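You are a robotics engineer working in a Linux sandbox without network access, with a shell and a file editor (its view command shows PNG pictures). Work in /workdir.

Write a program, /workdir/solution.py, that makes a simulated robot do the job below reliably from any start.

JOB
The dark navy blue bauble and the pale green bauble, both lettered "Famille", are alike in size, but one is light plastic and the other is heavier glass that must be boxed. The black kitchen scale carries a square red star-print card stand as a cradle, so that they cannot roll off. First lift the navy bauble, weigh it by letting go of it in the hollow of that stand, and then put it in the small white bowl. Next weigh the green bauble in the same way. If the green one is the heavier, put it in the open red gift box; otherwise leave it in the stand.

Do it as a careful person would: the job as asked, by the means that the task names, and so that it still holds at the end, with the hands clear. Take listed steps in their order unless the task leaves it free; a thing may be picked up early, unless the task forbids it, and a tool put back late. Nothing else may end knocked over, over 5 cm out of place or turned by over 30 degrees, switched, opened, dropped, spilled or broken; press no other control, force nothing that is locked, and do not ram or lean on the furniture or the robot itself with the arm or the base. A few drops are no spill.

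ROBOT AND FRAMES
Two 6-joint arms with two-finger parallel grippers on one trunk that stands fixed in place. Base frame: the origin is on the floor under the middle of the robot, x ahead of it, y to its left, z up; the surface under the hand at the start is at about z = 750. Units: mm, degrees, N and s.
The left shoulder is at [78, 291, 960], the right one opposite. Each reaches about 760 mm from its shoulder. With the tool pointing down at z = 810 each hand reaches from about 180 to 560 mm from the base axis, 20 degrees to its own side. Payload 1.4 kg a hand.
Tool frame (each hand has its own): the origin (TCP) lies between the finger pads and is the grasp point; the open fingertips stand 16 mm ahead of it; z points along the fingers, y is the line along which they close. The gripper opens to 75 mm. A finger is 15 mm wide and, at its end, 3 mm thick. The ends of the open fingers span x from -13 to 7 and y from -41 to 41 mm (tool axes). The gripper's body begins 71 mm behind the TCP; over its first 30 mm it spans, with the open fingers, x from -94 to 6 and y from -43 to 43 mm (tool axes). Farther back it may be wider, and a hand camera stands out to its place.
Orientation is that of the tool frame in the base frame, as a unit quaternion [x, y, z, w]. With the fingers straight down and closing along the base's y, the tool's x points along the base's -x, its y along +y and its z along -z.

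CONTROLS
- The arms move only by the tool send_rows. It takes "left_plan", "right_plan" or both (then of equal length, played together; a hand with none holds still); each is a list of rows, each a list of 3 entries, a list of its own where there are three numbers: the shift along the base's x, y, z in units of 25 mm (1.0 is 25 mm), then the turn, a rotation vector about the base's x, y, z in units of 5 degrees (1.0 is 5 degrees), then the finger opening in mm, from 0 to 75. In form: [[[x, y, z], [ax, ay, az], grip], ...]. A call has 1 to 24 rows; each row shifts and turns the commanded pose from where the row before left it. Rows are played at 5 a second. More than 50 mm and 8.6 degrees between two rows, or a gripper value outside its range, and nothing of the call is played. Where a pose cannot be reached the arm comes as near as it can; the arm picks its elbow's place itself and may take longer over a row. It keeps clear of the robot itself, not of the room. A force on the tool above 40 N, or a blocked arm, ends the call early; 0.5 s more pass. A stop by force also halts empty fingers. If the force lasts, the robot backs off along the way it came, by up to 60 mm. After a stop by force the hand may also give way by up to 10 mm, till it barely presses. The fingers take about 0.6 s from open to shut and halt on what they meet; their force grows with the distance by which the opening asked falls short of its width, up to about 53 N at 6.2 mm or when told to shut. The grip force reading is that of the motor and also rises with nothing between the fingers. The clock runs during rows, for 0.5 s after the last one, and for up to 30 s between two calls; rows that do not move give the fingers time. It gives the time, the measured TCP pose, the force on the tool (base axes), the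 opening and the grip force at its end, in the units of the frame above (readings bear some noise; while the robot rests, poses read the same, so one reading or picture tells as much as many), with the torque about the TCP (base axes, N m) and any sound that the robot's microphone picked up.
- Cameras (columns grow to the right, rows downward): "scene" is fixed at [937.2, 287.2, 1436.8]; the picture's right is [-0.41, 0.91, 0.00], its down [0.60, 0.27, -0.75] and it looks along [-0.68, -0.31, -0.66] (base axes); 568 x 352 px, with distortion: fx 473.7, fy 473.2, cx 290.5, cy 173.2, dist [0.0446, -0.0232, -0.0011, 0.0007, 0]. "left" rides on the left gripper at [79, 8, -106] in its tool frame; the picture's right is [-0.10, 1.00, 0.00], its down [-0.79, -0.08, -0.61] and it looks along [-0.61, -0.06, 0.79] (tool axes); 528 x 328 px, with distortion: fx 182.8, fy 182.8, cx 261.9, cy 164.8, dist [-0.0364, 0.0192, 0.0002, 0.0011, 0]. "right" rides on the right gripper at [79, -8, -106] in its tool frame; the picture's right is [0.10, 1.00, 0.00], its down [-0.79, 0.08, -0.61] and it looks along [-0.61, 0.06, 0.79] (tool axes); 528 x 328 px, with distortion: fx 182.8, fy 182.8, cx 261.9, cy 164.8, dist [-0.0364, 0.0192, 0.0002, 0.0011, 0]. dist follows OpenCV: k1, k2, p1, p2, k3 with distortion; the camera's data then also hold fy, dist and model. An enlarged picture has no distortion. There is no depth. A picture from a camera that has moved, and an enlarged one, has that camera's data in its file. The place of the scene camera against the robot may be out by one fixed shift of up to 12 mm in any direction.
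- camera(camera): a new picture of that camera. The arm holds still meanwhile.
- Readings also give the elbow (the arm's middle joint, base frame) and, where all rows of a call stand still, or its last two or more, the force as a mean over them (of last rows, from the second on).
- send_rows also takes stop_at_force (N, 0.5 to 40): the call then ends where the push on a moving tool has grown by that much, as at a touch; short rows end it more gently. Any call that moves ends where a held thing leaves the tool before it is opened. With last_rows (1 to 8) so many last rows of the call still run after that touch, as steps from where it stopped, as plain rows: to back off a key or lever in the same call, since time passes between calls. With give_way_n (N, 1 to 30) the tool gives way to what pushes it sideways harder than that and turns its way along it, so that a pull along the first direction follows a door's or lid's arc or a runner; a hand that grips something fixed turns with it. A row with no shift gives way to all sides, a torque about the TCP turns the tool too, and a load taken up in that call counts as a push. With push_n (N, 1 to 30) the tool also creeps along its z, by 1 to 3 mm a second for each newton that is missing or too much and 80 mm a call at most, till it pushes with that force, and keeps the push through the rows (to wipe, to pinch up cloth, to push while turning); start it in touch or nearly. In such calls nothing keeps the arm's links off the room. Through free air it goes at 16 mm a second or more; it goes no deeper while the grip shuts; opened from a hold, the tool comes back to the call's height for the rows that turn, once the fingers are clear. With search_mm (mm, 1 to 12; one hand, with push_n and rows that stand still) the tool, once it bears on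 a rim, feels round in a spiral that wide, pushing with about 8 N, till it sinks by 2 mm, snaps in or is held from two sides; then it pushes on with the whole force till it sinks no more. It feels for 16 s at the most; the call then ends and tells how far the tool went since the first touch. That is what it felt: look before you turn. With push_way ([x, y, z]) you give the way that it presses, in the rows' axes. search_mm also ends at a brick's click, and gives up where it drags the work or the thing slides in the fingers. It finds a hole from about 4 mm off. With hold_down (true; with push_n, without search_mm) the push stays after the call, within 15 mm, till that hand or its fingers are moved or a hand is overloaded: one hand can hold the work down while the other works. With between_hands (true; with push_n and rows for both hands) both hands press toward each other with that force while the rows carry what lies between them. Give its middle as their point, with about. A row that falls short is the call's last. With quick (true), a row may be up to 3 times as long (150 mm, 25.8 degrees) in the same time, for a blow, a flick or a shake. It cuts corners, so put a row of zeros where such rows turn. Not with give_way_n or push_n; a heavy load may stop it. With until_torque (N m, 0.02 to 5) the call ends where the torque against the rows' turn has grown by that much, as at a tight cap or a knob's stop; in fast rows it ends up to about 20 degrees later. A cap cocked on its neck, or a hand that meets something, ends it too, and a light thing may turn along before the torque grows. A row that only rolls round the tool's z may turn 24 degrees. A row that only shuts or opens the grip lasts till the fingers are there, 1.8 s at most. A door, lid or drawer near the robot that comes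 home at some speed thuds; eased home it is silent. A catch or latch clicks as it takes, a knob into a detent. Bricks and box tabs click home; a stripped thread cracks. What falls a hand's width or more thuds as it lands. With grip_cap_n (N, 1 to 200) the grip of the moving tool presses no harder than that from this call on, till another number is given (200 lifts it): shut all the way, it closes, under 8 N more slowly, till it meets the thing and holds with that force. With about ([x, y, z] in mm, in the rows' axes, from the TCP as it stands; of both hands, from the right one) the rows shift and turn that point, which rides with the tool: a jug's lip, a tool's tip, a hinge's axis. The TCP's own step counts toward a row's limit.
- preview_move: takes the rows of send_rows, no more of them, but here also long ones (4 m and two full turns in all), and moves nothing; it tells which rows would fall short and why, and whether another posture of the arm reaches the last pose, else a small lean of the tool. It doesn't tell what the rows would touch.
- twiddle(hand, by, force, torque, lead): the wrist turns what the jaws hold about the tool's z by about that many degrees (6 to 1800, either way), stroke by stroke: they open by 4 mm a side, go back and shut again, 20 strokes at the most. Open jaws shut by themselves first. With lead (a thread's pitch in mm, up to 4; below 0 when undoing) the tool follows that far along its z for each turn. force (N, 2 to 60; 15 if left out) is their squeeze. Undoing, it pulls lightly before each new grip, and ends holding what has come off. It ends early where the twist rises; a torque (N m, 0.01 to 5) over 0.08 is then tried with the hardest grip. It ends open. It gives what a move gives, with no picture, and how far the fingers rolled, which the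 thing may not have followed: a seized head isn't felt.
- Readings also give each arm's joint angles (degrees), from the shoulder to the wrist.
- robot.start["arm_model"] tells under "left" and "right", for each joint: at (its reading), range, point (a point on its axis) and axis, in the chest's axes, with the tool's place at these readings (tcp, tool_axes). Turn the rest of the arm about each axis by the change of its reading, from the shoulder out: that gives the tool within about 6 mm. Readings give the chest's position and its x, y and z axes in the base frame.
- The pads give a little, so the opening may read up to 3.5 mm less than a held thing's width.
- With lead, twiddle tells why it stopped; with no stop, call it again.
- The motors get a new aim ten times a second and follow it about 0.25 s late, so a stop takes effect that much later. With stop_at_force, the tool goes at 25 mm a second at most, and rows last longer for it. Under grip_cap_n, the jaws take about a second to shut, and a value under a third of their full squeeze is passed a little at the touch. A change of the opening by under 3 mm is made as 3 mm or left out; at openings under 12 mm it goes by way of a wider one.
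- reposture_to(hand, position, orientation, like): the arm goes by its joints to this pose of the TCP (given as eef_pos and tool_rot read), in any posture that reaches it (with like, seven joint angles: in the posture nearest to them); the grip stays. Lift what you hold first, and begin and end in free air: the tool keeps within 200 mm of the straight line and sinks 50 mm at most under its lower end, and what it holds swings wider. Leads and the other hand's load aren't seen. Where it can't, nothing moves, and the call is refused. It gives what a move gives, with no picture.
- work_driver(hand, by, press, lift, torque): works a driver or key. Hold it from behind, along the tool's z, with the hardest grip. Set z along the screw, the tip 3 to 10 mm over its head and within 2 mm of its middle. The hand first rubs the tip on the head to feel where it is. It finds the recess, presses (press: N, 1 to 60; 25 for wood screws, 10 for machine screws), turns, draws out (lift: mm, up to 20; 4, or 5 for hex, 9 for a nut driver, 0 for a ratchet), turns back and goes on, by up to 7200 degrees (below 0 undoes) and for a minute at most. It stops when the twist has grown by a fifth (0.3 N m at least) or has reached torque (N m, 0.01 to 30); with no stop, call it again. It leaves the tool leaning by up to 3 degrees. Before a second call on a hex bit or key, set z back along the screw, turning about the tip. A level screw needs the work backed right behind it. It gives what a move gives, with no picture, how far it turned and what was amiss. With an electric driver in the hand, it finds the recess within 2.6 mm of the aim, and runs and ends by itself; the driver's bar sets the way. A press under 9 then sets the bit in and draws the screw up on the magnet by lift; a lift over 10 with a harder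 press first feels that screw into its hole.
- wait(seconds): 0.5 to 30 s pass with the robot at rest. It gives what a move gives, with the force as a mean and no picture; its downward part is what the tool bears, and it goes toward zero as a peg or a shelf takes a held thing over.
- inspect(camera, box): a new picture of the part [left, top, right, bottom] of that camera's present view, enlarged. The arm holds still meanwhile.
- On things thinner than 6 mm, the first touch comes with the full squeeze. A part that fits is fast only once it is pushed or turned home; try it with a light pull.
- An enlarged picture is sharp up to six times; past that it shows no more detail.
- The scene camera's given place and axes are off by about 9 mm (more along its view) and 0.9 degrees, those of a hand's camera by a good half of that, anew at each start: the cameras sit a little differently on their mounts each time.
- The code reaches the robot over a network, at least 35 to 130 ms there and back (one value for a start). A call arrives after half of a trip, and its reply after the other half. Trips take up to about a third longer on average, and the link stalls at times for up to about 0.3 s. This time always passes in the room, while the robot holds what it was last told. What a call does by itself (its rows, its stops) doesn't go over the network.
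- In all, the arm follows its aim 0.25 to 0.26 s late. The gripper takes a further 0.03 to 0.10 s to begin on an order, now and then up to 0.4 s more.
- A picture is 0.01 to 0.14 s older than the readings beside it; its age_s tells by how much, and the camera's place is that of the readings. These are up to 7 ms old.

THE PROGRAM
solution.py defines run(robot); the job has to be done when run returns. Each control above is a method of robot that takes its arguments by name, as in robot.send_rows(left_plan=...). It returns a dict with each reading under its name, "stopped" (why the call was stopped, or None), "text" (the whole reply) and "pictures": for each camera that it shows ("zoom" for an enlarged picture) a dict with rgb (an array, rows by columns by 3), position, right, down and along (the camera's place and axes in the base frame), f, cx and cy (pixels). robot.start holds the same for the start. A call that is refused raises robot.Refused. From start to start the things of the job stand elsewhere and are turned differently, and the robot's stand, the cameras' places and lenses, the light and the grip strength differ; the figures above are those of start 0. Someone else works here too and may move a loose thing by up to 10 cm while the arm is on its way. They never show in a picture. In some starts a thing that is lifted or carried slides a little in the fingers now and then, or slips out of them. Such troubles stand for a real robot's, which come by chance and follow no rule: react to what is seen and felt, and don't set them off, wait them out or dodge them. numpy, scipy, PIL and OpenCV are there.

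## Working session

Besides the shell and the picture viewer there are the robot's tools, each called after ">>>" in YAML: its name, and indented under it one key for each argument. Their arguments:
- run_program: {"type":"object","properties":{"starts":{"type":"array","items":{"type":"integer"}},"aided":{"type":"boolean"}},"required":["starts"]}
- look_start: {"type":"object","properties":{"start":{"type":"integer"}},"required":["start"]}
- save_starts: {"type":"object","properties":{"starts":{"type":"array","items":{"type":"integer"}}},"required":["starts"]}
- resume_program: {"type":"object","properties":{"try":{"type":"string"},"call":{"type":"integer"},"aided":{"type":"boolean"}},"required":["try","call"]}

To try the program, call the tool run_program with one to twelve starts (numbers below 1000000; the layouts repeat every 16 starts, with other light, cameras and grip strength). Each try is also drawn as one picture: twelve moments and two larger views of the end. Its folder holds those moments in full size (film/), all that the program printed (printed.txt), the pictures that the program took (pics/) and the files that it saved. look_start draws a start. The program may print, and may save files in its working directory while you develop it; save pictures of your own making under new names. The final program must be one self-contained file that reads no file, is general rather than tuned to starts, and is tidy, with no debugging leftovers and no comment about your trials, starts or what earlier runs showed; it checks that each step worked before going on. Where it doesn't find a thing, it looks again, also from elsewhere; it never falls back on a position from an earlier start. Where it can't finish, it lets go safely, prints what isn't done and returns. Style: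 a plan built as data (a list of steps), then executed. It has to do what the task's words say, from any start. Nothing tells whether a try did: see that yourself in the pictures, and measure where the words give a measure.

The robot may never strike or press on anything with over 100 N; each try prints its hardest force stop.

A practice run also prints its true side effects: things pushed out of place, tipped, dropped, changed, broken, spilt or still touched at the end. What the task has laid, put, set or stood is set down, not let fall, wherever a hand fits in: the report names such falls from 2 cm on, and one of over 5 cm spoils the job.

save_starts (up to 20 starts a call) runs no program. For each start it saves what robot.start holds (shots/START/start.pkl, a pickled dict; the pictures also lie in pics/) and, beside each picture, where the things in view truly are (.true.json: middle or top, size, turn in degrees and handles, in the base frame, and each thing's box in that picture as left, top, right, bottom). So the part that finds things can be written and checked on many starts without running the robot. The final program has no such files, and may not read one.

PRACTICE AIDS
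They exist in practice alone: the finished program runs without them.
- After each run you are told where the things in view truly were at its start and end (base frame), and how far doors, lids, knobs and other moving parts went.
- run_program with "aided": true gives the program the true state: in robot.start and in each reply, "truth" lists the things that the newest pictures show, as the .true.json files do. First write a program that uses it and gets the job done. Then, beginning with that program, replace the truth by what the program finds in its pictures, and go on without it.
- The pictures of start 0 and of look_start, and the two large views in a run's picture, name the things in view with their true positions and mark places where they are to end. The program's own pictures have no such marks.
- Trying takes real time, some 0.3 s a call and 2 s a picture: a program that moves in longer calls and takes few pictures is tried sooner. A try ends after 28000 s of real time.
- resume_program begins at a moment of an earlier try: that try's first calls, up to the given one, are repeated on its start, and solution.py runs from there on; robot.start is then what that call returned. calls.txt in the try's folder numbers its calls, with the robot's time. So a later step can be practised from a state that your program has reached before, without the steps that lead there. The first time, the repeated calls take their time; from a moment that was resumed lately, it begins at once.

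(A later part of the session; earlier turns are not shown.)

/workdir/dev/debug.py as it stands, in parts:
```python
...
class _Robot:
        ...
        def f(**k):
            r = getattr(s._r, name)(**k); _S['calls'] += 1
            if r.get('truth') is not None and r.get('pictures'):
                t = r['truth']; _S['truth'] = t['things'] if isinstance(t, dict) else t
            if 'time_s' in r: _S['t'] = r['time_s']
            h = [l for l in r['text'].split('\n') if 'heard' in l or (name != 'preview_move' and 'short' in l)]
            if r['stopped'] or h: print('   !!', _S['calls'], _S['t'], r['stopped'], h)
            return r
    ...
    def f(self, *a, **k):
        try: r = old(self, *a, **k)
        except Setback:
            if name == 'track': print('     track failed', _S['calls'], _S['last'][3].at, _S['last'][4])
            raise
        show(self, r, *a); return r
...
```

```bash
cd /workdir; sed -n 400,800p dev/sol.py
```

```text
    def outline(self, pose, eye):
        outward = circle(120) @ pose.axes.T
        points = pose.at + self.rim * outward
        normals = unit(np.cross(np.cross(pose.axes[:, 2], outward), points - eye))
        return points, normals * np.sign((normals * outward).sum(1))[:, None]

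    def edge(self, profiles, step):
        change = slope(profiles, step).mean(2) / (profiles.mean(2) + 10)
        return np.maximum(change, -0.3 * change) * 30


class Display(Thing):
    """The scale's pale green display; its long side is x."""
    name = "scale's display"
    half = np.array([30.0, 12.5, 0.0])
    heights = (TABLE + 23.0,)
    yaws = tuple(np.arange(0.0, 180.0, 15.0))
    turns = (3.0, 3.0, 10.0)
    spacing = 4.0
    extent = 45.0

    def likeness(self, view, centres, yaw):
        def share(layer, points):
            return view.share(layer, centres[:, None] + points @ yawed(yaw).T)

        lit = ramp(view.warm, -0.015, -0.05) * ramp(view.warm, -0.25, -0.18) * ramp(view.cool, 0.0, -0.025) \
            * ramp(view.light, -1.3, -0.9)
        margin = np.concatenate([lattice((-26, 26), (-7, 0, 7), [0]), lattice((-16, 0, 16), (-9, 9), [0])])
        around = np.concatenate([lattice((-37, 37), (-7, 7), [0]), lattice((-22, 0, 22), (-19, 19), [0])])
        return share(lit, margin) * share(ramp(view.light, -0.6, -1.1) * (1 - view.red), around)

    def outline(self, pose, eye):
        corners = pose.to_base(self.half * [[1, 1, 0], [-1, 1, 0], [-1, -1, 0], [1, -1, 0]])
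        return joined([segment(a, b, a + b - 2 * pose.at, eye, 1.5) for a, b in zip(corners, np.roll(corners, 1, 0))])

    def edge(self, profiles, step):
        return np.maximum(-slope(profiles[..., 1], step), 0) / 25


class Fingers(Thing):
    """The fingers as their own hand's camera sees them; the origin is the TCP."""
    BACK = np.array([0.0, 6.0, 12.0, 20.0, 30.0])
    THICK = np.array([2.8, 3.9, 4.9, 6.2, 8.6])
    FLARE = np.array([0.1, 0.5, 0.6, 1.3, 1.9])

    def __init__(self, gap):
        self.gap = gap

    def ridges(self, side):
        """The outer edge of the straight side and the inner edge of the slanted side."""
        z = 16 - self.BACK
        outer = np.column_stack([np.full(len(z), 6.5), side * (self.gap / 2 + self.THICK), z])
        inner = np.column_stack([-6.5 - self.BACK, side * (self.gap / 2 + self.FLARE), z])
        return outer, inner

    def outline(self, pose, eye):
        parts = []
        for side in (-1, 1):
            outer, inner = (pose.to_base(ridge) for ridge in self.ridges(side))
            outward = side * pose.axes[:, 1]
            for ridge, way in ((outer, outward), (inner, -outward)):
                parts += [segment(a, b, way, eye, 1.5) for a, b in zip(ridge, ridge[1:])]
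            corner = pose.to_base([6.5, side * self.gap / 2, 16])
            parts.append(segment(corner, outer[0], pose.axes[:, 2], eye, 0.3))
            parts.append(segment(corner, inner[0], -outward, eye, 2.0))
        return joined(parts)

    def edge(self, profiles, step):
        return np.maximum(slope(profiles, step).mean(2), 0) / 12


# ---------------------------------------------------------------- finding things

def edge_table(view, thing, pose, reach):
    """Edge strength (0 to 1) along the normals of the outline that is in sight."""
    points, normals = thing.outline(pose, view.eye)
    step = max(0.25, 0.5 * length(pose.at - view.eye) / view.picture["f"])
    offsets = np.arange(-int(reach / step), int(reach / step) + 1) * step
    profiles = view.read(view.rgb, points[:, None] + offsets[:, None] * normals[:, None])
    with np.errstate(invalid="ignore"):
        strength = thing.edge(profiles, step)
    seen = np.isfinite(strength[:, len(offsets) // 2])
    strength = np.nan_to_num(strength)
    strength = strength / (1 + strength)
    lever = np.cross(points - pose.at, normals) * np.radians(1)
    return strength[seen], offsets, np.hstack([normals, lever])[seen], seen.mean()


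def fit(view, thing, start, reach=12.0, slack=25.0):
    """Lay the thing's outline on the picture's edges. Gives the pose and the share borne out."""
    random = np.random.default_rng(0)
    spread = np.maximum([slack] * 3 + list(thing.turns), 1e-3)
    change = np.zeros(6)

    def posed():
        return Pose(start.at + change[:3], Rotation.from_rotvec(change[3:], degrees=True).as_matrix() @ start.axes)

    for span in (reach, reach / 2, 3.0, 3.0):
        strength, offsets, lines, in_sight = edge_table(view, thing, posed(), span + 3)
        if in_sight < 0.3:
            return start, 0.0
        rows, step = np.arange(len(lines)), offsets[1] - offsets[0]
        scatter = np.linalg.cholesky(np.linalg.inv(lines.T @ lines / len(lines) + np.diag((span / spread) ** 2 / 4)))
        best = np.zeros(6)
        for width in span * np.array([0.35, 0.25, 0.15, 0.1, 0.06, 0.04, 0.02]):
            table = gaussian_filter1d(strength, max(0.5 * width / step, 0.5), axis=1)
            trials = best + width * random.standard_normal((600, 6)) @ scatter.T
            columns = np.round((trials @ lines.T - offsets[0]) / step).astype(int)
            score = np.where((columns >= 0) & (columns < len(offsets)),
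                             table[rows, np.clip(columns, 0, len(offsets) - 1)], 0).mean(1)
            score -= 0.003 * (((change + trials) / spread) ** 2).sum(1)
            best = trials[np.argsort(score)[-12:]].mean(0)
        change += best
    strength, offsets, _, _ = edge_table(view, thing, posed(), 4.0)
    close = np.abs(offsets) <= max(0.8, offsets[1] - offsets[0])
    return posed(), float((strength[:, close].max(1) > 0.25).mean()) if len(strength) else 0.0


def search(view, thing, low, high):
    """Rough poses of the thing between two corners of the table, the likeliest first."""
    centres = lattice(*(np.arange(a, b, thing.spacing) for a, b in zip(low, high)), thing.heights)
    pixels = view.project(centres)
    centres = centres[((pixels >= 0) & (pixels < view.size)).all(1)]
    if not len(centres):
        return []
    scores = np.array([thing.likeness(view, centres, yaw) for yaw in thing.yaws])
    score, turn = scores.max(0), scores.argmax(0)
    found = []
    while len(found) < 3 and score.max() > 0:
        i = score.argmax()
        found.append((Pose(centres[i], yawed(thing.yaws[turn[i]])), score[i]))
        score[np.linalg.norm(centres - centres[i], axis=1) < 50] = 0
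    return found


def identify(view, thing, low, high):
    """The thing's pose if it shows between two corners of the table, else None."""
    for rough, likeness in search(view, thing, low, high):
        if likeness >= thing.least_likeness:
            pose, support = fit(view, thing, fit(view, thing, rough, 14.0)[0], 5.0)
            if support >= 0.35 and length(pose.at - rough.at) < 60:
                return pose
    return None


NAVY, GREEN = NavyBauble("navy bauble"), GreenBauble("green bauble")
STAND, BOX, BOWL, DISPLAY = Stand(), GiftBox(), Bowl(), Display()


# ---------------------------------------------------------------- reading the scale

CHARACTERS = "0123456789g"
FONT = """
..+###+.. ...###... ..+###+.. ..+###+.. ....+##+. .#######. ..+###+.. +#######+ ..+###+.. ..+###+.. ..###++#+
.+#####+. .+####... .+######. .+######. ....###+. .###++++. .+#####+. +#######+ .###+###. .######+. .###+###+
.##+.+##. .#++##... .##+..##+ .##...##. ...+###+. .##...... .##+..#+. ......##. .##...##. +##..+##. .##...##+
.##...##. ...+##... .++...##+ ......##. ..+#+##+. .##...... .##...... .....+#+. .##...##. +##...##. +##...##+
+##...##+ ...+##... .....+##. .....+##. ..##.##+. .######.. +##.+++.. ....+##.. .##+.+##. +##...##+ +##...##+
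+##...##+ ...+##... ....+##+. ...+###.. .+#+.##+. .#######. +######+. ....##+.. ..#####.. +##+.+##+ +##...##+
+##...##+ ...+##... ...+##+.. ...+###+. +#+..##+. .++..+##+ +##+.+##. ...+##... .+##+##+. .#######+ .##+.+##+
+##...##+ ...+##... ..+##+... ......##+ ##+.+##+. ......##+ +##...##+ ...##+... +##...##+ ..+#++##+ .+######+
.##...##. ...+##... .+##+.... .++...##+ ######### ......##+ +##...##+ ...##.... +#+...##+ ......##. ..+++.##+
.##+.+##. ...+##... .##+..... +##...##+ +++++##++ +##..+##+ .##+..##. ..+##.... +##...##+ .##..+##. .++...##.
.+#####+. .#######+ +#######+ .#######. .....##+. .######+. .+#####+. ..+#+.... .###+###. .######+. .###+###.
..+###+.. +#######+ +#######+ ..+###+.. .....+#+. ..+###+.. ..+###+.. ..+#+.... ..+###+.. ..+###+.. ..+###+..
"""
GLYPHS = [cv2.resize(np.float32([[".+#".index(dot) for dot in row] for row in glyph]), (27, 36))
          for glyph in zip(*(line.split() for line in FONT.strip().splitlines()))]


def read_word(ink, columns):
    """The characters in these columns of the ink picture, with ? for each doubtful one."""
    rows = np.flatnonzero((ink[:, columns] > 0.5).sum(1) >= 4)
    if len(rows) < 30:
        return "?"
    height = rows[-1] - rows[0] + 1
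    width = columns[-1] - columns[0] + 1 + 0.11 * height
    count = max(1, round(width / (0.78 * height)))
    word = ""
    for i in range(count):
        middle = ((columns[0] + columns[-1] + width * ((2 * i + 1) / count - 1)) / 2, (rows[0] + rows[-1]) / 2)
        cell = cv2.getRectSubPix(ink, (round(height * 33 / 36), round(height * 40 / 36)), middle)
        cell = cv2.resize(cell, (33, 40), interpolation=cv2.INTER_AREA)
        scores = np.array([cv2.matchTemplate(cell, glyph, cv2.TM_CCOEFF_NORMED).max() for glyph in GLYPHS])
        second, best = np.sort(scores)[-2:]
        word += CHARACTERS[scores.argmax()] if best > 0.78 and best - second > 0.03 else "?"
    return word


def read_grams(view, display):
    """The grams that the display shows, or None where they cannot be made out."""
    xs, ys = np.arange(-28.5, 28.6, 0.25), np.arange(11.25, -11.3, -0.25)
    grey = view.read(view.rgb[..., 1], display.to_base(lattice(xs, ys, [0]))).reshape(len(xs), -1).T
    if not np.isfinite(grey).all():
        return None
    grey = cv2.GaussianBlur(np.pad(grey, 25, "edge"), (0, 0), 0.8)
    dark = cv2.morphologyEx(grey, cv2.MORPH_BLACKHAT, np.ones((25, 25), np.uint8))[25:-25, 25:-25]
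    nearby = cv2.blur(cv2.dilate(dark, np.ones((15, 15), np.uint8)), (7, 7))
    for turns in (0, 2):
        ink = np.rot90(dark / np.maximum(nearby, 0.45 * dark.max() + 1), turns).astype(np.float32, order="C")
        columns = np.flatnonzero((ink > 0.5).sum(0) >= 4)
        if len(columns) > 1:
            number, unit_sign = (read_word(ink, word) for word in np.split(columns, [np.diff(columns).argmax() + 1]))
            if re.fullmatch(r"\d+", number) and unit_sign == "g":
                return int(number)
    return None


# ---------------------------------------------------------------- the hands

OPEN, LOOSE = 75.0, 67.0                        # openings: wide, and three steps from holding a bauble
NUDGE = 2.2                                     # asks for one step of the fingers, and for no more
TOUCH, FIRM = 1.5, 4.0                          # grip forces in N
HOLD = np.array([-4.0, 0.0, 7.5])               # the middle of a held bauble, in the tool frame
CAMERA = np.array([79.0, 0.0, -106.0])          # in the tool frame, as is the wrist
WRIST = np.array([-44.0, 0.0, -166.0])
EASY_SPAN, FULL_SPAN = 478.0, 508.0             # shoulder to wrist; a straight arm is unsteady
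MOUNT_CLEARANCE = 195.0                         # the least x at which a hand camera clears the robot's mount
LEAD = ([-10, -10, -12], [10, 10, 16])          # how far the command may lie off the tool
LIFT = 48.0
TILTS = range(14, 55, 2)
TURNS = (0, 15, -15, 30, -30, 45, -45, 60, -60, 90, -90, 120, -120, 150, -150)
WORK_BOX, FINGER_BOX = [88, 8, 440, 226], [150, 92, 378, 234]


def leaning(heading, tilt):
    """Tool axes: the fingers point down and `tilt` toward `heading`, and close along a level line."""
    return Rotation.from_euler("ZY", [heading, -tilt], degrees=True).as_matrix() @ np.diag([-1.0, 1.0, -1.0])


def over(point, axes):
    """The tool's pose at travelling height from which its camera sees the point past the fingers."""
    ahead = point - 25 * axes[:, 0]
    return Pose(ahead + axes[:, 2] * min((TRAVEL_HEIGHT - ahead[2]) / axes[2, 2], -100.0), axes)


class Hand:
    def __init__(self, robot, side):
        self.robot, self.side = robot, side
        self.note(robot.start)
        pivot = robot.start["arm_model"][side]["point"][0]
        self.shoulder = np.add(robot.start["chest position"], [pivot[0], pivot[1], 0.0])
        self.home = Pose(self.shoulder * [1.0, 1.1, 1.0] + [220.0, 0.0, 20.0], leaning(0, 0))
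        self.aim, self.opening = self.tool, OPEN
        self.white, self.eye_shift = white_of(robot.start["pictures"][side]), np.zeros(3)
        self.bauble, self.grasp, self.taken_at = None, HOLD, None

    def note(self, reply):
        axes = Rotation.from_quat(reply[f"{self.side}_tool_rot"]).as_matrix()
        self.tool = Pose(np.array(reply[f"{self.side}_eef_pos"], float), axes)
        self.gap, self.squeeze = reply[f"{self.side}_finger_gap"], reply[f"{self.side}_finger_force"]

    @property
    def heading(self):
        return wrapped(bearing(self.aim.axes[:, 1]) - 90)

    @property
    def load(self):
        """The middle of the bauble in the fingers."""
        return self.tool.to_base(self.grasp)

    def stretch(self, point):
        return length((point - self.shoulder)[:2])

    def span(self, tool):
        """How far the wrist's first joint lies from the shoulder's hinge with the tool at this pose."""
        wrist = tool.to_base(WRIST) - self.shoulder
        outward = unit(wrist * [1, 1, 0])
        lean = unit((tool.axes[:, 2] @ outward) * outward + tool.axes[2, 2] * UP)
        return length(wrist - 74 * lean - 20 * outward)

    # moving

    def row(self, start, goal, part=1.0):
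        turn = Rotation.from_matrix(goal.axes @ start.axes.T).as_rotvec(degrees=True)
        return [((goal.at - start.at) * part / 25).tolist(), (turn * part / 5).tolist(), self.opening]

    def send(self, rows):
        for first in range(0, len(rows), 24):
            reply = self.robot.send_rows(**{f"{self.side}_plan": rows[first:first + 24]})
            self.note(reply)
            if reply["stopped"] or "short" in reply["text"]:
                self.aim = self.tool
            if "crash" in reply["text"]:
                self.bauble = None
                raise Mishap("something was heard to break")
            if reply["stopped"]:
                break
        if self.bauble and self.squeeze < TOUCH:
            self.check_grasp()
        if reply["stopped"]:
            raise Setback(reply["stopped"])

    def move(self, goal, pace=20.0):
        """Command a straight way to the pose, easing in and out, at about `pace` mm a row."""
        start, self.aim = self.aim, goal
        shift, turn, _ = self.row(start, goal)
        count = int(max(length(shift) * 25 / pace, length(turn))) + 2
        parts = np.diff(-np.cos(np.linspace(0, np.pi, count + 1))) / 2
        self.send([self.row(start, goal, part) for part in (*parts, 0.0)])

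    def glide(self, shift):
        """Shift the tool a short way, making up for the joints' friction as the readings show it."""
        start = self.tool.at
        legs = int(length(shift) / 16) + 1
        for leg in range(1, legs + 4):
            point = start + shift * min(leg / legs, 1)
            if leg > legs and length(point - self.tool.at) < 2.0:
                break
            self.move(Pose(point + np.clip(self.aim.at - self.tool.at, *LEAD), self.aim.axes), pace=8.0)

    def fingers(self, opening):
        self.opening = opening
        self.send([self.row(self.aim, self.aim)] * 3)

    def grip(self):
        """Close on the bauble between the fingers; tells whether they hold it.

        The fingers move in steps of 3 mm. A whole step against the glass would crack it, and a grip cap
        is passed at the touch. So they are never told to shut: their steps are laid out so that the last
        one ends just within the bauble's width. Where that is too light, they come again a little closer.
        """
        for start in (LOOSE, LOOSE - 1, LOOSE - 2):
            self.fingers(start)
            for _ in range(3):
                if self.squeeze > TOUCH:
                    return False
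                self.fingers(self.gap - NUDGE)
            if self.squeeze > FIRM:
                return True
            self.fingers(OPEN)
        return False

    def rise(self):
        """Come straight up out of the work and back to travelling height."""
        if self.bauble is None and self.opening < 2 * RADIUS:
            self.fingers(LOOSE)
        if self.tool.at[2] < TRAVEL_HEIGHT - 65:
            self.glide(LIFT * UP)
        if self.bauble is None:
            self.opening = OPEN
        missing = TRAVEL_HEIGHT - self.aim.at[2]
        if missing > 1:
            self.move(self.aim.shifted(self.aim.axes[:, 2] * missing / self.aim.axes[2, 2]), pace=15.0)

    def travel(self, goal):
        self.rise()
        if length(goal.at - self.aim.at) > 1 or length(goal.axes - self.aim.axes) > 0.01:
            self.move(goal)

    def reaches(self, *poses):
        rows = [self.row(start, goal) for start, goal in zip((self.aim,) + poses, poses)]
        return "fall short" not in self.robot.preview_move(**{f"{self.side}_plan": rows})["text"]

    def posture(self, point, wanted, headings=None):
        """Tool axes for holding a bauble at the point, or None if it is out of reach.

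        The best have little tilt (which keeps the camera high), a bent elbow and the wanted heading.
        """
        options = []
        for heading in headings or [wanted + turn for turn in TURNS]:
            for tilt in TILTS if abs(wrapped(heading - bearing(point - self.shoulder))) < 110 else ():
                axes = leaning(heading, tilt)
                holding = Pose(point - axes @ HOLD, axes)
                way = over(point, axes), holding, holding.shifted(LIFT * UP)
                span = max(map(self.span, way))
                if span < FULL_SPAN and holding.to_base(CAMERA)[0] > MOUNT_CLEARANCE:
                    cost = tilt + 3 * max(tilt - 42, 0) + 0.6 * max(span - EASY_SPAN, 0)
                    options.append((cost + 0.4 * abs(wrapped(heading - wanted)), way))
        options.sort(key=lambda option: option[0])
        return next((way[1].axes for _, way in options[:30] if self.reaches(*way)), None)

    def look_over(self, place):
        """Bring the camera over the place, or as near to it as is easy."""
        reach = (place - self.shoulder) * [1, 1, 0]
        point = place - unit(reach) * max(0.0, length(reach) - 570)
        point[0] = max(point[0], MOUNT_CLEARANCE + 15)
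        axes = self.posture(point, self.heading if self.bauble else bearing(reach))
        if axes is not None:
            self.travel(over(point, axes))
        return axes is not None

    # seeing

    def picture(self, box=None):
        if box is None:
            return self.robot.camera(camera=self.side)["pictures"][self.side]
        return self.robot.inspect(camera=self.side, box=box)["pictures"]["zoom"]

    def look(self, box=None, past_load=True):
        view = View(self.picture(box), self.white, self.tool.axes @ self.eye_shift)
        view.hide_hand(self.tool, self.gap)
        if self.bauble and past_load:
            view.hide_bauble(self.load)
        return view

    def calibrate(self):
        """Find how the camera sits on its mount from where it sees the fingers."""
        best = 0.6
        for heading in (0, 25, -25):
```

```bash
cd /workdir; sed -n 800,1200p dev/sol.py; cat dev/mk.sh; cat dev/inj.sh
```

```text
        for heading in (0, 25, -25):
            self.travel(Pose(self.home.at, leaning(heading, 0)))
            if heading == 0:
                self.white = white_of(self.picture())
            fingers, support = fit(View(self.picture(FINGER_BOX), self.white), Fingers(self.gap), self.tool, 14.0, 10.0)
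            if support > best:
                best, self.eye_shift = support, -self.tool.to_local(fingers.at)
            if support > 0.85:
                break

    def check_grasp(self):
        """Measure where the bauble sits in the fingers now; it is gone if neither seen nor felt."""
        view = self.look(FINGER_BOX, past_load=False)
        pose, support = fit(view, self.bauble, Pose(self.load, np.eye(3)), 9.0, 10.0)
        grasp = self.tool.to_local(pose.at)
        between = abs(grasp[1]) < 3.5 and length(grasp - HOLD) < 20
        if between and support > 0.85 and self.bauble.has_its_colour(view, pose):
            self.grasp = grasp
        elif self.squeeze < TOUCH:
            lost, self.bauble = self.bauble, None
            raise Setback(f"the {lost.name} has left the fingers")


# ---------------------------------------------------------------- the job

PICK_STAGES = (55.0, 22.0, 0.0)
SWEEP = lattice((300, 450, 590), (-220, -60, 100, 280), [TABLE + 45])
READING_SPOTS = lattice((-40, -80, 0), (0, -50, 50), [0])
ATTEMPTS = 6


class Job:
    def __init__(self, robot):
        self.robot = robot
        self.hands = [Hand(robot, "right"), Hand(robot, "left")]
        self.white = white_of(robot.start["pictures"]["scene"])
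        self.seen = {}          # where each thing was last seen
        self.headings = {}      # the heading at which the fingers should clear each bauble's cap
        self.lying_in = {}      # the holder that each bauble was last seen in
        self.grams = {}

    # finding

    def use(self, hand):
        """Get the other hand out of this one's way."""
        for other in self.hands:
            if other is not hand:
                other.travel(other.home)
        return hand

    def hand_for(self, *points):
        """The hand that holds a bauble, else the right one unless the left is much nearer."""
        right, left = self.hands
        for hand in self.hands:
            if hand.bauble:
                return hand
        right_stretch, left_stretch = (max(hand.stretch(point) for point in points) for hand in self.hands)
        return self.use(left if left_stretch < right_stretch - 100 else right)

    def survey(self, thing):
        """Rough places of the thing as the scene camera sees it, the likeliest first."""
        self.use(None)
        view = View(self.robot.camera(camera="scene")["pictures"]["scene"], self.white)
        ranked = [(likeness * (0.2 + fit(view, thing, pose, slack=10.0)[1]), pose.at)
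                  for pose, likeness in search(view, thing, *WORK_AREA) if likeness > thing.least_likeness / 2]
        return [place for _, place in sorted(ranked, key=lambda entry: -entry[0])]

    def places(self, thing):
        """Places to look for the thing at: where it was, where the scene camera sees it, everywhere."""
        if thing in self.seen:
            yield self.seen[thing].at
        yield from self.survey(thing)
        yield from SWEEP

    def spot(self, hand, thing, place):
        """Look for the thing around a place with the hand's camera."""
        low, high = np.clip([place[:2] - 150, place[:2] + 150], *WORK_AREA)
        view = hand.look()
        pose = identify(view, thing, low, high)
        if pose:
            view = hand.look(view.box_around(pose.at, thing.extent))
            pose, support = fit(view, thing, pose, 6.0)
            if support >= thing.least_support and thing.shows(view, pose):
                self.seen[thing] = pose
                return pose
        return None

    def find(self, thing, *also_reach):
        for place in self.places(thing):
            hand = self.hand_for(place, *also_reach)
            if hand.look_over(place) and self.spot(hand, thing, place):
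                return self.seen[thing]
        raise Setback(f"the {thing.name} is nowhere to be seen")

    def track(self, hand, thing):
        """Measure the thing afresh from close by."""
        view, last = hand.look(WORK_BOX), self.seen[thing]
        pose, support = fit(view, thing, last, 9.0)
        if support < thing.least_support or length(pose.at - last.at) > 25 or not thing.shows(view, pose):
            raise Setback(f"the {thing.name} is not where it was")
        self.seen[thing] = pose
        return pose

    def line_up(self, hand, thing, posture):
        """Hover over the thing in the posture for working at it, following it if it has been moved."""
        for _ in range(4):
            pose = self.seen[thing]
            axes = posture(pose)
            if axes is None:
                return False
            hand.travel(over(pose.at, axes))
            if not self.spot(hand, thing, pose.at):
                break
            if length(self.seen[thing].at - pose.at) < 18:
                return True
        raise Setback(f"the {thing.name} is not where it was")

    def close_in(self, hand, thing, stages, way):
        """Go through the stages, looking after each move; way(pose, stage) is the shift still to make."""
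        for stage in stages:
            for _ in range(4):
                hand.glide(way(self.seen[thing], stage))
                if hand.bauble and stage >= thing.clear_view:
                    hand.check_grasp()
                miss = length(way(self.track(hand, thing), stage))
                if miss < (3.0 if stage == stages[-1] else 5.0):
                    break
            if miss > 7:
                raise Setback(f"the hand cannot be lined up with the {thing.name}")

    # handling

    def take(self, hand, bauble):
        wanted = self.headings.get(bauble, bearing(self.seen[bauble].at - hand.shoulder))
        if not self.line_up(hand, bauble, lambda pose: hand.posture(pose.at, wanted)):
            raise Setback(f"the {bauble.name} is out of reach")
        self.close_in(hand, bauble, PICK_STAGES,
                      lambda pose, stage: pose.at - hand.tool.to_base(HOLD + stage * UP))
        self.lying_in.pop(bauble, None)
        if hand.grip():
            hand.bauble, hand.grasp, hand.taken_at = bauble, HOLD, hand.tool
            hand.check_grasp()
        if hand.bauble is None or (np.abs(hand.grasp - HOLD) > [6.5, 4, 5.5]).any():
            hand.bauble = None
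            hand.fingers(OPEN)
            self.headings[bauble] = hand.heading + (45 if hand.heading < wanted + 20 else -90)
            raise Setback(f"the fingers did not close well on the {bauble.name}")
        del self.seen[bauble]
        hand.rise()
        hand.check_grasp()

    def lay(self, hand, holder):
        """Lay the held bauble in the holder; False if that is out of this hand's reach."""
        def posture(pose):
            return hand.posture(pose.to_base(holder.release * UP), hand.heading, holder.headings(pose))

        def way(pose, stage):
            return yawed(pose.yaw) @ (stage * UP - pose.to_local(hand.load))

        self.find(holder)
        if not self.line_up(hand, holder, posture):
            return False
        self.close_in(hand, holder, holder.stages, way)
        hand.glide(way(self.seen[holder], max(holder.release, holder.deepest + (hand.load - hand.tool.at)[2])))
        bauble, hand.bauble = hand.bauble, None
        self.seen[bauble], self.headings[bauble] = Pose(hand.load, np.eye(3)), hand.heading
        hand.fingers(holder.opening)
        hand.travel(over(self.seen[holder].at, hand.aim.axes))
        if not self.sees_in(hand, bauble, holder):
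            raise Setback(f"the {bauble.name} does not lie in the {holder.name}")
        return True

    def sees_in(self, hand, bauble, holder):
        """Whether the hand's camera shows the bauble lying in the holder."""
        self.lying_in.pop(bauble, None)
        view, pose = hand.look(WORK_BOX), self.seen[holder]
        span = np.arange(-36, 37, 4)
        centres = pose.to_base(lattice(span, span, [holder.rest]))
        likeness = bauble.likeness(view, centres, 0.0)
        if likeness.max() < bauble.least_likeness:
            return False
        rough = Pose(centres[likeness.argmax()], np.eye(3))
        exact, support = fit(view, bauble, rough, 8.0, 10.0)
        self.seen[bauble] = exact if support > 0.8 else rough
        view.hide_bauble(self.seen[bauble].at)
        exact, support = fit(view, holder, pose, 10.0, 10.0)
        if support > holder.least_support and length(exact.at - pose.at) < 25:
            self.seen[holder] = exact
        if holder.contains(self.seen[holder], self.seen[bauble].at):
            self.lying_in[bauble] = holder
        return bauble in self.lying_in

    # the steps of the plan

    def prepare(self):
        for hand in self.hands:
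            hand.calibrate()
        for thing in (STAND, BOWL, BOX):
            for place in self.survey(thing)[:1]:
                self.seen[thing] = Pose(place, np.eye(3))

    def put(self, bauble, holder):
        """Bring the bauble from wherever it is into the holder."""
        if not any(hand.bauble for hand in self.hands):
            goal = next(self.places(holder))
            place = self.find(bauble, goal).at
            if holder in self.seen and holder.contains(self.seen[holder], place):
                self.lying_in[bauble] = holder
                return
            self.take(self.hand_for(place, goal), bauble)
        hand = self.hand_for()
        if not self.lay(hand, holder):
            if holder is not STAND and STAND not in self.lying_in.values():
                self.lay(hand, STAND)
            raise Setback(f"the {holder.name} is out of the {hand.side} hand's reach")

    def confirm(self, bauble, holder):
        """Make sure that the bauble lies in the holder, and put it there again if it does not."""
        place = self.seen[holder].at
        hand = self.hand_for(place)
        if hand.bauble or not (hand.look_over(place) and self.sees_in(hand, bauble, holder)):
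            self.put(bauble, holder)

    def weigh(self, bauble):
        """Read the scale with the bauble alone on it, until two readings in a row agree."""
        if self.lying_in.get(bauble) is not STAND:
            self.put(bauble, STAND)
        stand = self.seen[STAND].at
        hand = min(self.hands, key=lambda each: length(each.tool.at - stand))
        last = None
        for offset in READING_SPOTS:
            if not hand.look_over(stand + offset + 30 * UP):
                continue
            view = hand.look()
            display = identify(view, DISPLAY, stand[:2] - 160, stand[:2] + 160)
            for _ in range(3 if display else 0):
                hand.note(self.robot.wait(seconds=0.8))
                close = hand.look(view.box_around(display.at, DISPLAY.extent))
                grams = read_grams(close, fit(close, DISPLAY, display, 5.0, 10.0)[0])
                if grams and grams == last:
                    self.grams[bauble] = grams
                    print(f"With the {bauble.name} the scale shows {grams} g.")
                    return
                last = grams
        self.lying_in.pop(bauble)
        raise Setback("the scale's display cannot be read")

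    def clear_hands(self):
        """Put back whatever is still held, and take both hands home."""
        for hand in self.hands:
            if hand.bauble:
                hand.travel(over(hand.taken_at.at, hand.taken_at.axes))
                hand.glide(hand.taken_at.at + 4 * UP - hand.tool.at)
                hand.bauble = None
                hand.fingers(OPEN)
        self.use(None)

    def green_is_heavier(self):
        return self.grams[GREEN] > self.grams[NAVY]

    def green_is_not_heavier(self):
        return not self.green_is_heavier()


@dataclass(frozen=True)
class Step:
    words: str
    action: Callable
    things: tuple = ()
    only_if: Callable = None


CLEAR_HANDS = Step("take the hands clear", Job.clear_hands)
PLAN = [
    Step("get the hands and their cameras ready", Job.prepare),
    Step("lay the navy bauble in the stand", Job.put, (NAVY, STAND)),
    Step("weigh the navy bauble", Job.weigh, (NAVY,)),
    Step("put the navy bauble in the bowl", Job.put, (NAVY, BOWL)),
    Step("lay the green bauble in the stand", Job.put, (GREEN, STAND)),
    Step("weigh the green bauble", Job.weigh, (GREEN,)),
    Step("put the green bauble in the box", Job.put, (GREEN, BOX), Job.green_is_heavier),
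    Step("see that the green bauble is in the stand", Job.confirm, (GREEN, STAND), Job.green_is_not_heavier),
    Step("see that the navy bauble is in the bowl", Job.confirm, (NAVY, BOWL)),
    CLEAR_HANDS,
]


def perform(job, step):
    """Carry out one step, trying again after a setback. Tells whether it was done."""
    for _ in range(ATTEMPTS):
        try:
            step.action(job, *step.things)
            return True
        except (Setback, job.robot.Refused) as setback:
            print(f"Setback while trying to {step.words}: {setback}.")
        except Mishap as mishap:
            print(f"Giving up while trying to {step.words}: {mishap}.")
            break
    return False


def run(robot):
    job = Job(robot)
    for number, step in enumerate(PLAN):
        if step.only_if and not step.only_if(job):
            continue
        if not perform(job, step):
            perform(job, CLEAR_HANDS)
            print("Not done: " + "; ".join(later.words for later in PLAN[number:-1] or [step]) + ".")
            return
        print(f"Done: {step.words}.")
#!/bin/sh
# mk.sh dev|final
cd /workdir
if [ "$1" = dev ]; then cat dev/sol.py dev/debug.py > solution.py; else cp dev/sol.py solution.py; fi
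python -c "import ast;ast.parse(open('solution.py').read())"
#!/bin/sh
cd /workdir
cat dev/sol.py dev/debug.py > solution.py
sed "s/CASES_HERE/$1/" dev/inject.py >> solution.py
python -c "import ast;ast.parse(open('solution.py').read())"
```

```bash
cd /workdir; ls runs/036_start3 runs/036_start3/pics | head -40; grep -n "" runs/036_start3/printed.txt | tail -120 | cut -c1-200; cat dev/debug.py; cat dev/offl.py; cat dev/inject.py
```

```text
runs/036_start3:
calls.txt
film
film.png
fits.pkl
pics
printed.txt
solution.py

runs/036_start3/pics:
000_left.json
000_left.png
000_right.json
000_right.png
000_scene.json
000_scene.png
002_right.json
002_right.png
003_zoom.json
003_zoom.png
006_left.json
006_left.png
007_zoom.json
007_zoom.png
008_scene.json
008_scene.png
009_scene.json
009_scene.png
010_scene.json
010_scene.png
011_scene.json
011_scene.png
014_right.json
014_right.png
015_zoom.json
015_zoom.png
019_right.json
019_right.png
020_zoom.json
020_zoom.png
120:   [235 245.7] track r green bau [281.9  85.6 812.9] sup 0.98 tool [-5.9 -2.   8.3] true [279.  88. 815.]
121:       fingers 67.0 -> 67.0/0.0
122:       fingers 64.8 -> 64.1/0.0       fingers 61.9 -> 60.9/0.1       fingers 58.7 -> 59.2/6.8
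123:     grasp [-5.3  0.   7.6] fit [-5.3  0.   7.6] sup 0.99 gap 59.2 ff 6.8
124:       glide [ 0.  0. 48.] -> [ -2 -3 -47] [ -1 -1 -27] [ 0  1 -12] [ 0 0 -1] lead [2.7 3.1 8.9]
125:     grasp [-5.2 -0.2  6.9] fit [-5.2 -0.2  6.9] sup 0.97 gap 59.2 ff 7.0
126:   INJECTED drop at [316.9  -7.3 846.5]
127:   posture right [210. -76. 822.] (88, 14)
128:Setback while trying to put the green bauble in the box: the green bauble has left the fingers.
129:       fingers 67.0 -> 67.3/0.0
130:   survey green bauble [302. -40. 802.]
131:   posture right [302. -40. 802.] (47, 14)
132:   [258] spot green bauble: none near (array([302., -40., 802.]),)
133:   posture right [ 300. -220.  795.] (18, 14)
134:   [261] spot green bauble: none near (array([ 300., -220.,  795.]),)
135:   posture right [300. -60. 795.] (45, 14)
136:   [264] spot green bauble: none near (array([300., -60., 795.]),)
137:   posture right [300. 100. 795.] (59, 14)
138:   [267] spot green bauble: none near (array([300., 100., 795.]),)
139:   posture left [300. 280. 795.] (-20, 14)
140:   [271] spot green bauble: none near (array([300., 280., 795.]),)
141:   posture right [ 450. -220.  795.] (12, 14)
142:   [275] spot green bauble: none near (array([ 450., -220.,  795.]),)
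143:   posture right [450. -60. 795.] (32, 14)
144:   [278] spot green bauble: none near (array([450., -60., 795.]),)
145:   posture left [450. 100. 795.] (-27, 14)
146:   [283 310.0] spot l green bau [314.2 -62.  781.8] sup 1.00 tool [  75.4 -206.4  111.7] true [321. -55. 782.]
147:   posture right [314.2 -62.  781.8] (43, 14)
148:   [288] spot green bauble: none near (array([314.2, -62. , 781.8]),)
149:Setback while trying to put the green bauble in the box: the green bauble is not where it was.
150:   posture right [314.2 -62.  781.8] (43, 14)
151:   [291] spot green bauble: none near (array([314.2, -62. , 781.8]),)
152:   survey green bauble [302. -40. 802.]
153:   posture right [302. -40. 802.] (47, 14)
154:   [297] spot green bauble: none near (array([302., -40., 802.]),)
155:   posture right [ 300. -220.  795.] (18, 14)
156:   [300] spot green bauble: none near (array([ 300., -220.,  795.]),)
157:   posture right [300. -60. 795.] (45, 14)
158:   [303] spot green bauble: none near (array([300., -60., 795.]),)
159:   posture right [300. 100. 795.] (59, 14)
160:   [306] spot green bauble: none near (array([300., 100., 795.]),)
161:   posture left [300. 280. 795.] (-20, 14)
162:   [310] spot green bauble: none near (array([300., 280., 795.]),)
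163:   posture right [ 450. -220.  795.] (12, 14)
164:   [314] spot green bauble: none near (array([ 450., -220.,  795.]),)
165:   posture right [450. -60. 795.] (32, 14)
166:   [317] spot green bauble: none near (array([450., -60., 795.]),)
167:   posture left [450. 100. 795.] (-27, 14)
168:   [322 362.2] spot l green bau [314.5 -61.7 782.1] sup 1.00 tool [  73.9 -205.6  110.9] true [321. -55. 782.]
169:   posture right [314.5 -61.7 782.1] (43, 14)
170:   [326] spot green bauble: none near (array([314.5, -61.7, 782.1]),)
171:Setback while trying to put the green bauble in the box: the green bauble is not where it was.
172:   posture right [314.5 -61.7 782.1] (43, 14)
173:   [329] spot green bauble: none near (array([314.5, -61.7, 782.1]),)
174:   survey green bauble [302. -40. 802.]
175:   posture right [302. -40. 802.] (47, 14)
176:   [334] spot green bauble: none near (array([302., -40., 802.]),)
177:   posture right [ 300. -220.  795.] (18, 14)
178:   [337] spot green bauble: none near (array([ 300., -220.,  795.]),)
179:   posture right [300. -60. 795.] (45, 14)
180:   [340] spot green bauble: none near (array([300., -60., 795.]),)
181:   posture right [300. 100. 795.] (59, 14)
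182:   [343] spot green bauble: none near (array([300., 100., 795.]),)
183:   posture left [300. 280. 795.] (-20, 14)
184:   [347] spot green bauble: none near (array([300., 280., 795.]),)
185:   posture right [ 450. -220.  795.] (12, 14)
186:   [351] spot green bauble: none near (array([ 450., -220.,  795.]),)
187:   posture right [450. -60. 795.] (32, 14)
188:   [354] spot green bauble: none near (array([450., -60., 795.]),)
189:   posture left [450. 100. 795.] (-27, 14)
190:   [359 413.8] spot l green bau [314.3 -62.7 781.5] sup 1.00 tool [  73.4 -206.7  112. ] true [321. -55. 782.]
191:   posture right [314.3 -62.7 781.5] (43, 14)
192:   [364] spot green bauble: none near (array([314.3, -62.7, 781.5]),)
193:Setback while trying to put the green bauble in the box: the green bauble is not where it was.
194:   posture right [314.3 -62.7 781.5] (43, 14)
195:   [367] spot green bauble: none near (array([314.3, -62.7, 781.5]),)
196:   survey green bauble [302. -40. 802.]
197:   posture right [302. -40. 802.] (47, 14)
198:   [373] spot green bauble: none near (array([302., -40., 802.]),)
199:   posture right [ 300. -220.  795.] (18, 14)
200:   [376] spot green bauble: none near (array([ 300., -220.,  795.]),)
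201:   posture right [300. -60. 795.] (45, 14)
202:   [379] spot green bauble: none near (array([300., -60., 795.]),)
203:   posture right [300. 100. 795.] (59, 14)
204:   [382] spot green bauble: none near (array([300., 100., 795.]),)
205:   posture left [300. 280. 795.] (-20, 14)
206:   [386] spot green bauble: none near (array([300., 280., 795.]),)
207:   posture right [ 450. -220.  795.] (12, 14)
208:   [390] spot green bauble: none near (array([ 450., -220.,  795.]),)
209:   posture right [450. -60. 795.] (32, 14)
210:   [393] spot green bauble: none near (array([450., -60., 795.]),)
211:   posture left [450. 100. 795.] (-27, 14)
212:   [398 465.6] spot l green bau [314.7 -61.7 782.4] sup 1.00 tool [  72.5 -206.   110.7] true [321. -55. 782.]
213:   posture right [314.7 -61.7 782.4] (43, 14)
214:   [403] spot green bauble: none near (array([314.7, -61.7, 782.4]),)
215:Setback while trying to put the green bauble in the box: the green bauble is not where it was.
216:   posture right [314.7 -61.7 782.4] (43, 14)
217:   [406] spot green bauble: none near (array([314.7, -61.7, 782.4]),)
218:   survey green bauble [308. -40. 802.]
219:   posture right [308. -40. 802.] (46, 14)
220:   [412] spot green bauble: none near (array([308., -40., 802.]),)
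221:   posture right [ 300. -220.  795.] (18, 14)
222:   [415] spot green bauble: none near (array([ 300., -220.,  795.]),)
223:   posture right [300. -60. 795.] (45, 14)
224:   [418] spot green bauble: none near (array([300., -60., 795.]),)
225:   posture right [300. 100. 795.] (59, 14)
226:   [421] spot green bauble: none near (array([300., 100., 795.]),)
227:   posture left [300. 280. 795.] (-20, 14)
228:   [425] spot green bauble: none near (array([300., 280., 795.]),)
229:   posture right [ 450. -220.  795.] (12, 14)
230:   [429] spot green bauble: none near (array([ 450., -220.,  795.]),)
231:   posture right [450. -60. 795.] (32, 14)
232:   [432] spot green bauble: none near (array([450., -60., 795.]),)
233:   posture left [450. 100. 795.] (-27, 14)
234:   [437 517.5] spot l green bau [314.  -62.7 781.1] sup 1.00 tool [  73.1 -207.1  112.6] true [321. -55. 782.]
235:   posture right [314.  -62.7 781.1] (43, 14)
236:   [441] spot green bauble: none near (array([314. , -62.7, 781.1]),)
237:Setback while trying to put the green bauble in the box: the green bauble is not where it was.
238:Not done: put the green bauble in the box; see that the green bauble is in the stand; see that the navy bauble is in the bowl.
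239:                                                                                                                                                                                                    


# ======== DEV ONLY ========
import pickle as _pk, traceback as _tb
np.set_printoptions(precision=1, suppress=True, linewidth=200)
_S = dict(n=0, truth=None, t=0, log=[], calls=0, maxf=0)
class _Robot:
    def __init__(s, r): s._r = r; s.start = r.start; s.Refused = r.Refused
    def __getattr__(s, name):
        def f(**k):
            r = getattr(s._r, name)(**k); _S['calls'] += 1
            if r.get('truth') is not None and r.get('pictures'):
                t = r['truth']; _S['truth'] = t['things'] if isinstance(t, dict) else t
            if 'time_s' in r: _S['t'] = r['time_s']
            h = [l for l in r['text'].split('\n') if 'heard' in l or (name != 'preview_move' and 'short' in l)]
            if r['stopped'] or h: print('   !!', _S['calls'], _S['t'], r['stopped'], h)
            return r
        return f
def _true(thing, near):
    if not _S['truth']: return None
    nm = {STAND: 'star-print card stand', BOX: 'gift box', BOWL: 'weighing bowl'}.get(thing, 'bauble')
    c = [np.array(t['centre']) + (0 if nm == 'bauble' else t['size'][2] / 2 * UP) for t in _S['truth'] if t['name'] == nm and 'centre' in t]
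    return min(c, key=lambda p: length(p - near)) if c else None
_fit = fit
def fit(view, thing, start, reach=12.0, slack=25.0):
    pose, sup = _fit(view, thing, start, reach, slack)
    _S['last'] = (view, thing, start, pose, sup)
    _S['log'].append(dict(call=_S['calls'], pic=view.picture, eye=view.eye, hidden=np.packbits(view.hidden), thing=getattr(thing, 'name', 'fingers'),
                          start=(start.at, start.axes), pose=(pose.at, pose.axes), sup=sup, reach=reach, slack=slack, pts=view.project(thing.outline(pose, view.eye)[0]), white=view.picture['rgb'].reshape(-1,3).mean(0)/view.rgb.reshape(-1,3).mean(0)))
    return pose, sup
def _wrap(cls, name, show):
    old = getattr(cls, name)
    def f(self, *a, **k):
        try: r = old(self, *a, **k)
        except Setback:
            if name == 'track': print('     track failed', _S['calls'], _S['last'][3].at, _S['last'][4])
            raise
        show(self, r, *a); return r
    setattr(cls, name, f)
def _seen(word):
    def show(job, pose, hand, thing, *a):
        if pose is None: print(f'   [{_S["calls"]}] {word} {thing.name}: none near', a); return
        s = f'   [{_S["calls"]} {_S["t"]}] {word} {hand.side[0]} {thing.name[:9]} {pose.at} sup {_S["last"][4]:.2f}'
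        t = _true(thing, pose.at)
        if isinstance(thing, Bauble): s += f' tool {hand.tool.to_local(pose.at)} true {t}'
        elif hand.bauble:
            s += f' off {yawed(pose.yaw) @ pose.to_local(hand.load)}'
            if t is not None: s += f' true {_true(hand.bauble, hand.load) - t} at {t}'
        print(s)
    return show
_wrap(Job, 'spot', _seen('spot')); _wrap(Job, 'track', _seen('track'))
_wrap(Job, 'survey', lambda j, r, t: print('   survey', t.name, *r))
_wrap(Job, 'sees_in', lambda j, r, h, b, o: print('   sees_in', r, j.seen[o].to_local(j.seen[b].at) if b in j.seen else None))
_wrap(Hand, 'check_grasp', lambda h, r: print(f'     grasp {h.grasp} fit {h.tool.to_local(_S["last"][3].at)} sup {_S["last"][4]:.2f} gap {h.gap} ff {h.squeeze}'))
_wrap(Hand, 'calibrate', lambda h, r: print('   calib', h.side, h.eye_shift, round(_S['last'][4], 2), h.white.round(2).tolist()))
_wrap(Hand, 'posture', lambda h, r, p, *a: print('   posture', h.side, p, None if r is None else (round(wrapped(bearing(r[:, 1]) - 90)), round(np.degrees(np.arccos(-r[2, 2]))))))
_wrap(Hand, 'fingers', lambda h, r, o: print(f'       fingers {o:.1f} -> {h.gap}/{h.squeeze}', end='\n' if h.squeeze > 4 or o > 68.5 or o in (62.0, 67.0) else ''))
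_glide = Hand.glide
def _g(self, shift):
    goal = self.tool.at + shift; tr = []; old = self.note
    def note(r): old(r); tr.append(self.tool.at - goal)
    self.note = note
    try: _glide(self, shift)
    finally:
        del self.note; print('       glide', shift, '->', *[str(np.round(t).astype(int)).replace('  ', ' ') for t in tr], 'lead', self.aim.at - self.tool.at)
Hand.glide = _g
_run = run
def run(robot):
    try: _run(_Robot(robot))
    except Exception: print(_tb.format_exc())
    finally:
        for e in _S['log']:
            if isinstance(e['pic']['rgb'], np.ndarray): e['pic']['rgb'] = cv2.imencode('.png', e['pic']['rgb'])[1].tobytes()
        _pk.dump(_S['log'], open('fits.pkl', 'wb'))
        print(' ' * 4000)
import pickle,numpy as np,cv2,importlib
import sol
from sol import *
from common import tile
np.set_printoptions(precision=1,suppress=True,linewidth=200)
def load(run):
    return pickle.load(open(f'/workdir/runs/{run}/fits.pkl','rb'))
def view_of(e):
    p=dict(e['pic']);p['rgb']=cv2.imdecode(np.frombuffer(p['rgb'],np.uint8),1)
    v=View(p,e['white'],e['eye']-np.array(p['position']))
    v.hidden=np.unpackbits(e['hidden'])[:v.hidden.size].reshape(v.hidden.shape)
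    return v
def draw(v,thing,pose,txt,sc=1.0,col=(0,255,255)):
    im=v.picture['rgb'].copy()
    im[v.hidden>0]=(im[v.hidden>0]*0.6+[60,0,0]).astype(np.uint8)
    for u in v.project(thing.outline(pose,v.eye)[0])[::2]: cv2.circle(im,tuple(int(round(x)) for x in u),1,col,-1)
    im=cv2.resize(im,None,fx=sc,fy=sc,interpolation=cv2.INTER_AREA)
    cv2.putText(im,txt,(3,13),0,0.45,(255,255,0),1);return im
TH={t.name:t for t in (NAVY,GREEN,STAND,BOX,BOWL,DISPLAY)}


# ======== FAULT INJECTION (DEV ONLY) ========
_STARTS = {(289, 166, 998): 0, (352, 178, 953): 1, (291, 162, 1005): 2, (359, 163, 952): 3, (308, 126, 953): 4, (308, 126, 952): 5, (290, 163, 990): 6, (313, 119, 982): 7, (354, 173, 952): 8, (341, 199, 952): 9, (355, 171, 953): 10, (303, 133, 975): 11, (292, 158, 988): 12, (285, 174, 1012): 13, (346, 186, 951): 14, (300, 147, 1006): 15}

_CASES = CASES_HERE
_F = dict(case=None, n=0, done=set())
def _drop(hand):
    Z = [0, 0, 0]
    for g in (66, 58): hand.robot.send_rows(**{f"{hand.side}_plan": [[Z, Z, g]] * 2})
    print('   INJECTED drop at', hand.load)
def _once(tag):
    if tag in _F['case'] and tag not in _F['done']:
        _F['done'].add(tag); return True
_take = Job.take
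def _t(self, hand, bauble):
    _F['n'] += 1; _F['tag'] = bauble.name[0] + ('2' if bauble in self.grams else '1')
    if _once('stale_' + _F['tag']):
        self.seen[bauble] = self.seen[bauble].shifted(np.array([-60, 75, 0.])); print('   INJECTED stale')
    _take(self, hand, bauble)
    if _once('mid_' + _F['tag']):
        to = {'n1': [-90, 20, 0], 'n2': [30, 110, 0], 'g1': [-50, 40, -30], 'g2': [40, -90, -50]}[_F['tag']]
        hand.move(hand.aim.shifted(np.array(to, float))); _drop(hand)
Job.take = _t
_gl2 = Hand.glide
def _g2(self, shift):
    if self.bauble and shift[2] == LIFT and _once('lift_' + _F['tag']):
        _gl2(self, 30 * UP); _drop(self)
    _gl2(self, shift)
Hand.glide = _g2
_lay = Job.lay
def _l(self, hand, holder):
    if _once('stale_' + holder.name.split()[-1]):
        self.seen[holder] = self.seen[holder].shifted(np.array([70, -70, 0.])); print('   INJECTED stale')
    return _lay(self, hand, holder)
Job.lay = _l
_heavier = Job.green_is_heavier
Job.green_is_heavier = lambda self: False if 'light' in _F['case'] else _heavier(self)
PLAN[6] = Step(PLAN[6].words, PLAN[6].action, PLAN[6].things, Job.green_is_heavier)
_spot = Job.spot
Job.spot = lambda self, hand, thing, place: None if 'nobox' in _F['case'] and thing is BOX else _spot(self, hand, thing, place)
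_run2 = run
def run(robot):
    k = _STARTS.get(tuple(round(v) for v in robot.start['left_eef_pos']))
    _F['case'] = _CASES.get(k, ()); print('   INJECTED case', k, _F['case'])
    _run2(robot)
```

```bash
cd /workdir; ls runs/036_start3/pics | sed -n '/^25[0-9]/,/^29/p' | head -40; python - <<'E'
import cv2,numpy as np,glob
fs=[glob.glob(f'runs/036_start3/pics/{n:03d}_*.png') for n in (258,264,278,282,283,288)]
print(fs)
ims=[cv2.resize(cv2.imread(f[0]),(704,437)) for f in fs if f]
while len(ims)%2: ims.append(np.zeros_like(ims[0]))
cv2.imwrite('dev/m1.png',np.vstack([np.hstack(ims[i:i+2]) for i in range(0,len(ims),2)]))
E
```

```text
250_zoom.json
250_zoom.png
253_right.json
253_right.png
254_zoom.json
254_zoom.png
260_zoom.json
260_zoom.png
263_zoom.json
263_zoom.png
266_zoom.json
266_zoom.png
272_zoom.json
272_zoom.png
278_zoom.json
278_zoom.png
285_zoom.json
285_zoom.png
288_scene.json
288_scene.png
291_right.json
[[], [], ['runs/036_start3/pics/278_zoom.png'], [], [], ['runs/036_start3/pics/288_scene.png']]
```

View /workdir/dev/m1.png

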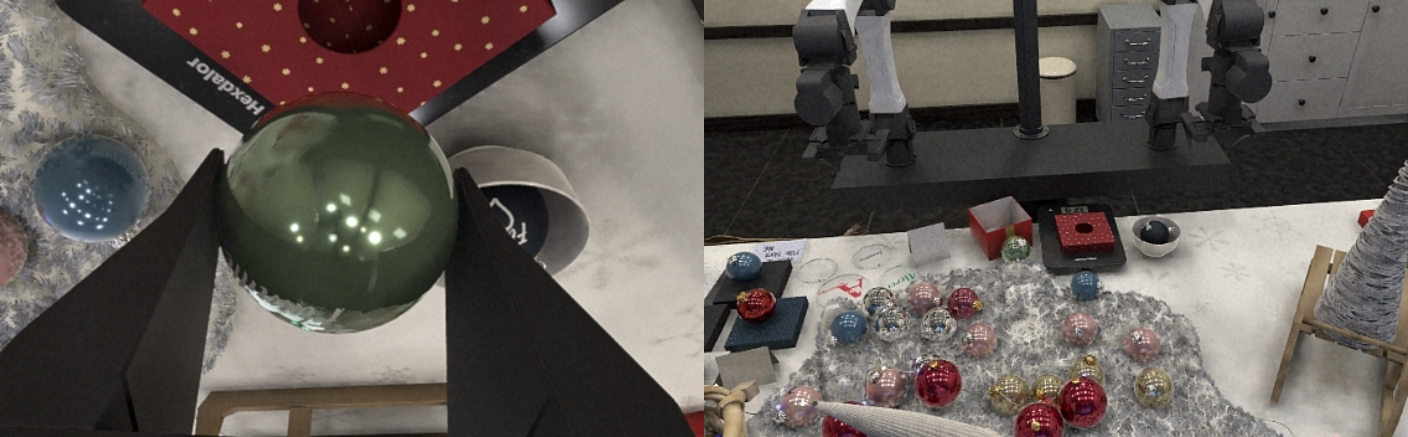

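```bash
cd /workdir; ls runs/036_start3/pics | grep png | sed -n '/^288/,/^34/p' | head -30 | tr '\n' ' '; python - <<'E'
import cv2,numpy as np,glob
fs=sorted(f for f in glob.glob('runs/036_start3/pics/*.png') if 290<int(f.split('/')[-1][:3])<330)
print(fs)
fs=[fs[i] for i in (0,2,-3,-2,-1,6)]
print(fs)
ims=[cv2.resize(cv2.imread(f),(704,437)) for f in fs]
cv2.imwrite('dev/m1.png',np.vstack([np.hstack(ims[i:i+2]) for i in range(0,len(ims),2)]))
E
```

```text
288_scene.png 291_right.png 294_right.png 297_right.png 300_right.png 305_left.png 309_right.png 312_right.png 317_left.png 318_zoom.png 322_right.png 323_zoom.png 325_right.png 326_zoom.png 328_scene.png 331_right.png 332_zoom.png 335_right.png 338_right.png 341_right.png ['runs/036_start3/pics/291_right.png', 'runs/036_start3/pics/294_right.png', 'runs/036_start3/pics/297_right.png', 'runs/036_start3/pics/300_right.png', 'runs/036_start3/pics/305_left.png', 'runs/036_start3/pics/309_right.png', 'runs/036_start3/pics/312_right.png', 'runs/036_start3/pics/317_left.png', 'runs/036_start3/pics/318_zoom.png', 'runs/036_start3/pics/322_right.png', 'runs/036_start3/pics/323_zoom.png', 'runs/036_start3/pics/325_right.png', 'runs/036_start3/pics/326_zoom.png', 'runs/036_start3/pics/328_scene.png']
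['runs/036_start3/pics/291_right.png', 'runs/036_start3/pics/297_right.png', 'runs/036_start3/pics/325_right.png', 'runs/036_start3/pics/326_zoom.png', 'runs/036_start3/pics/328_scene.png', 'runs/036_start3/pics/312_right.png']
```

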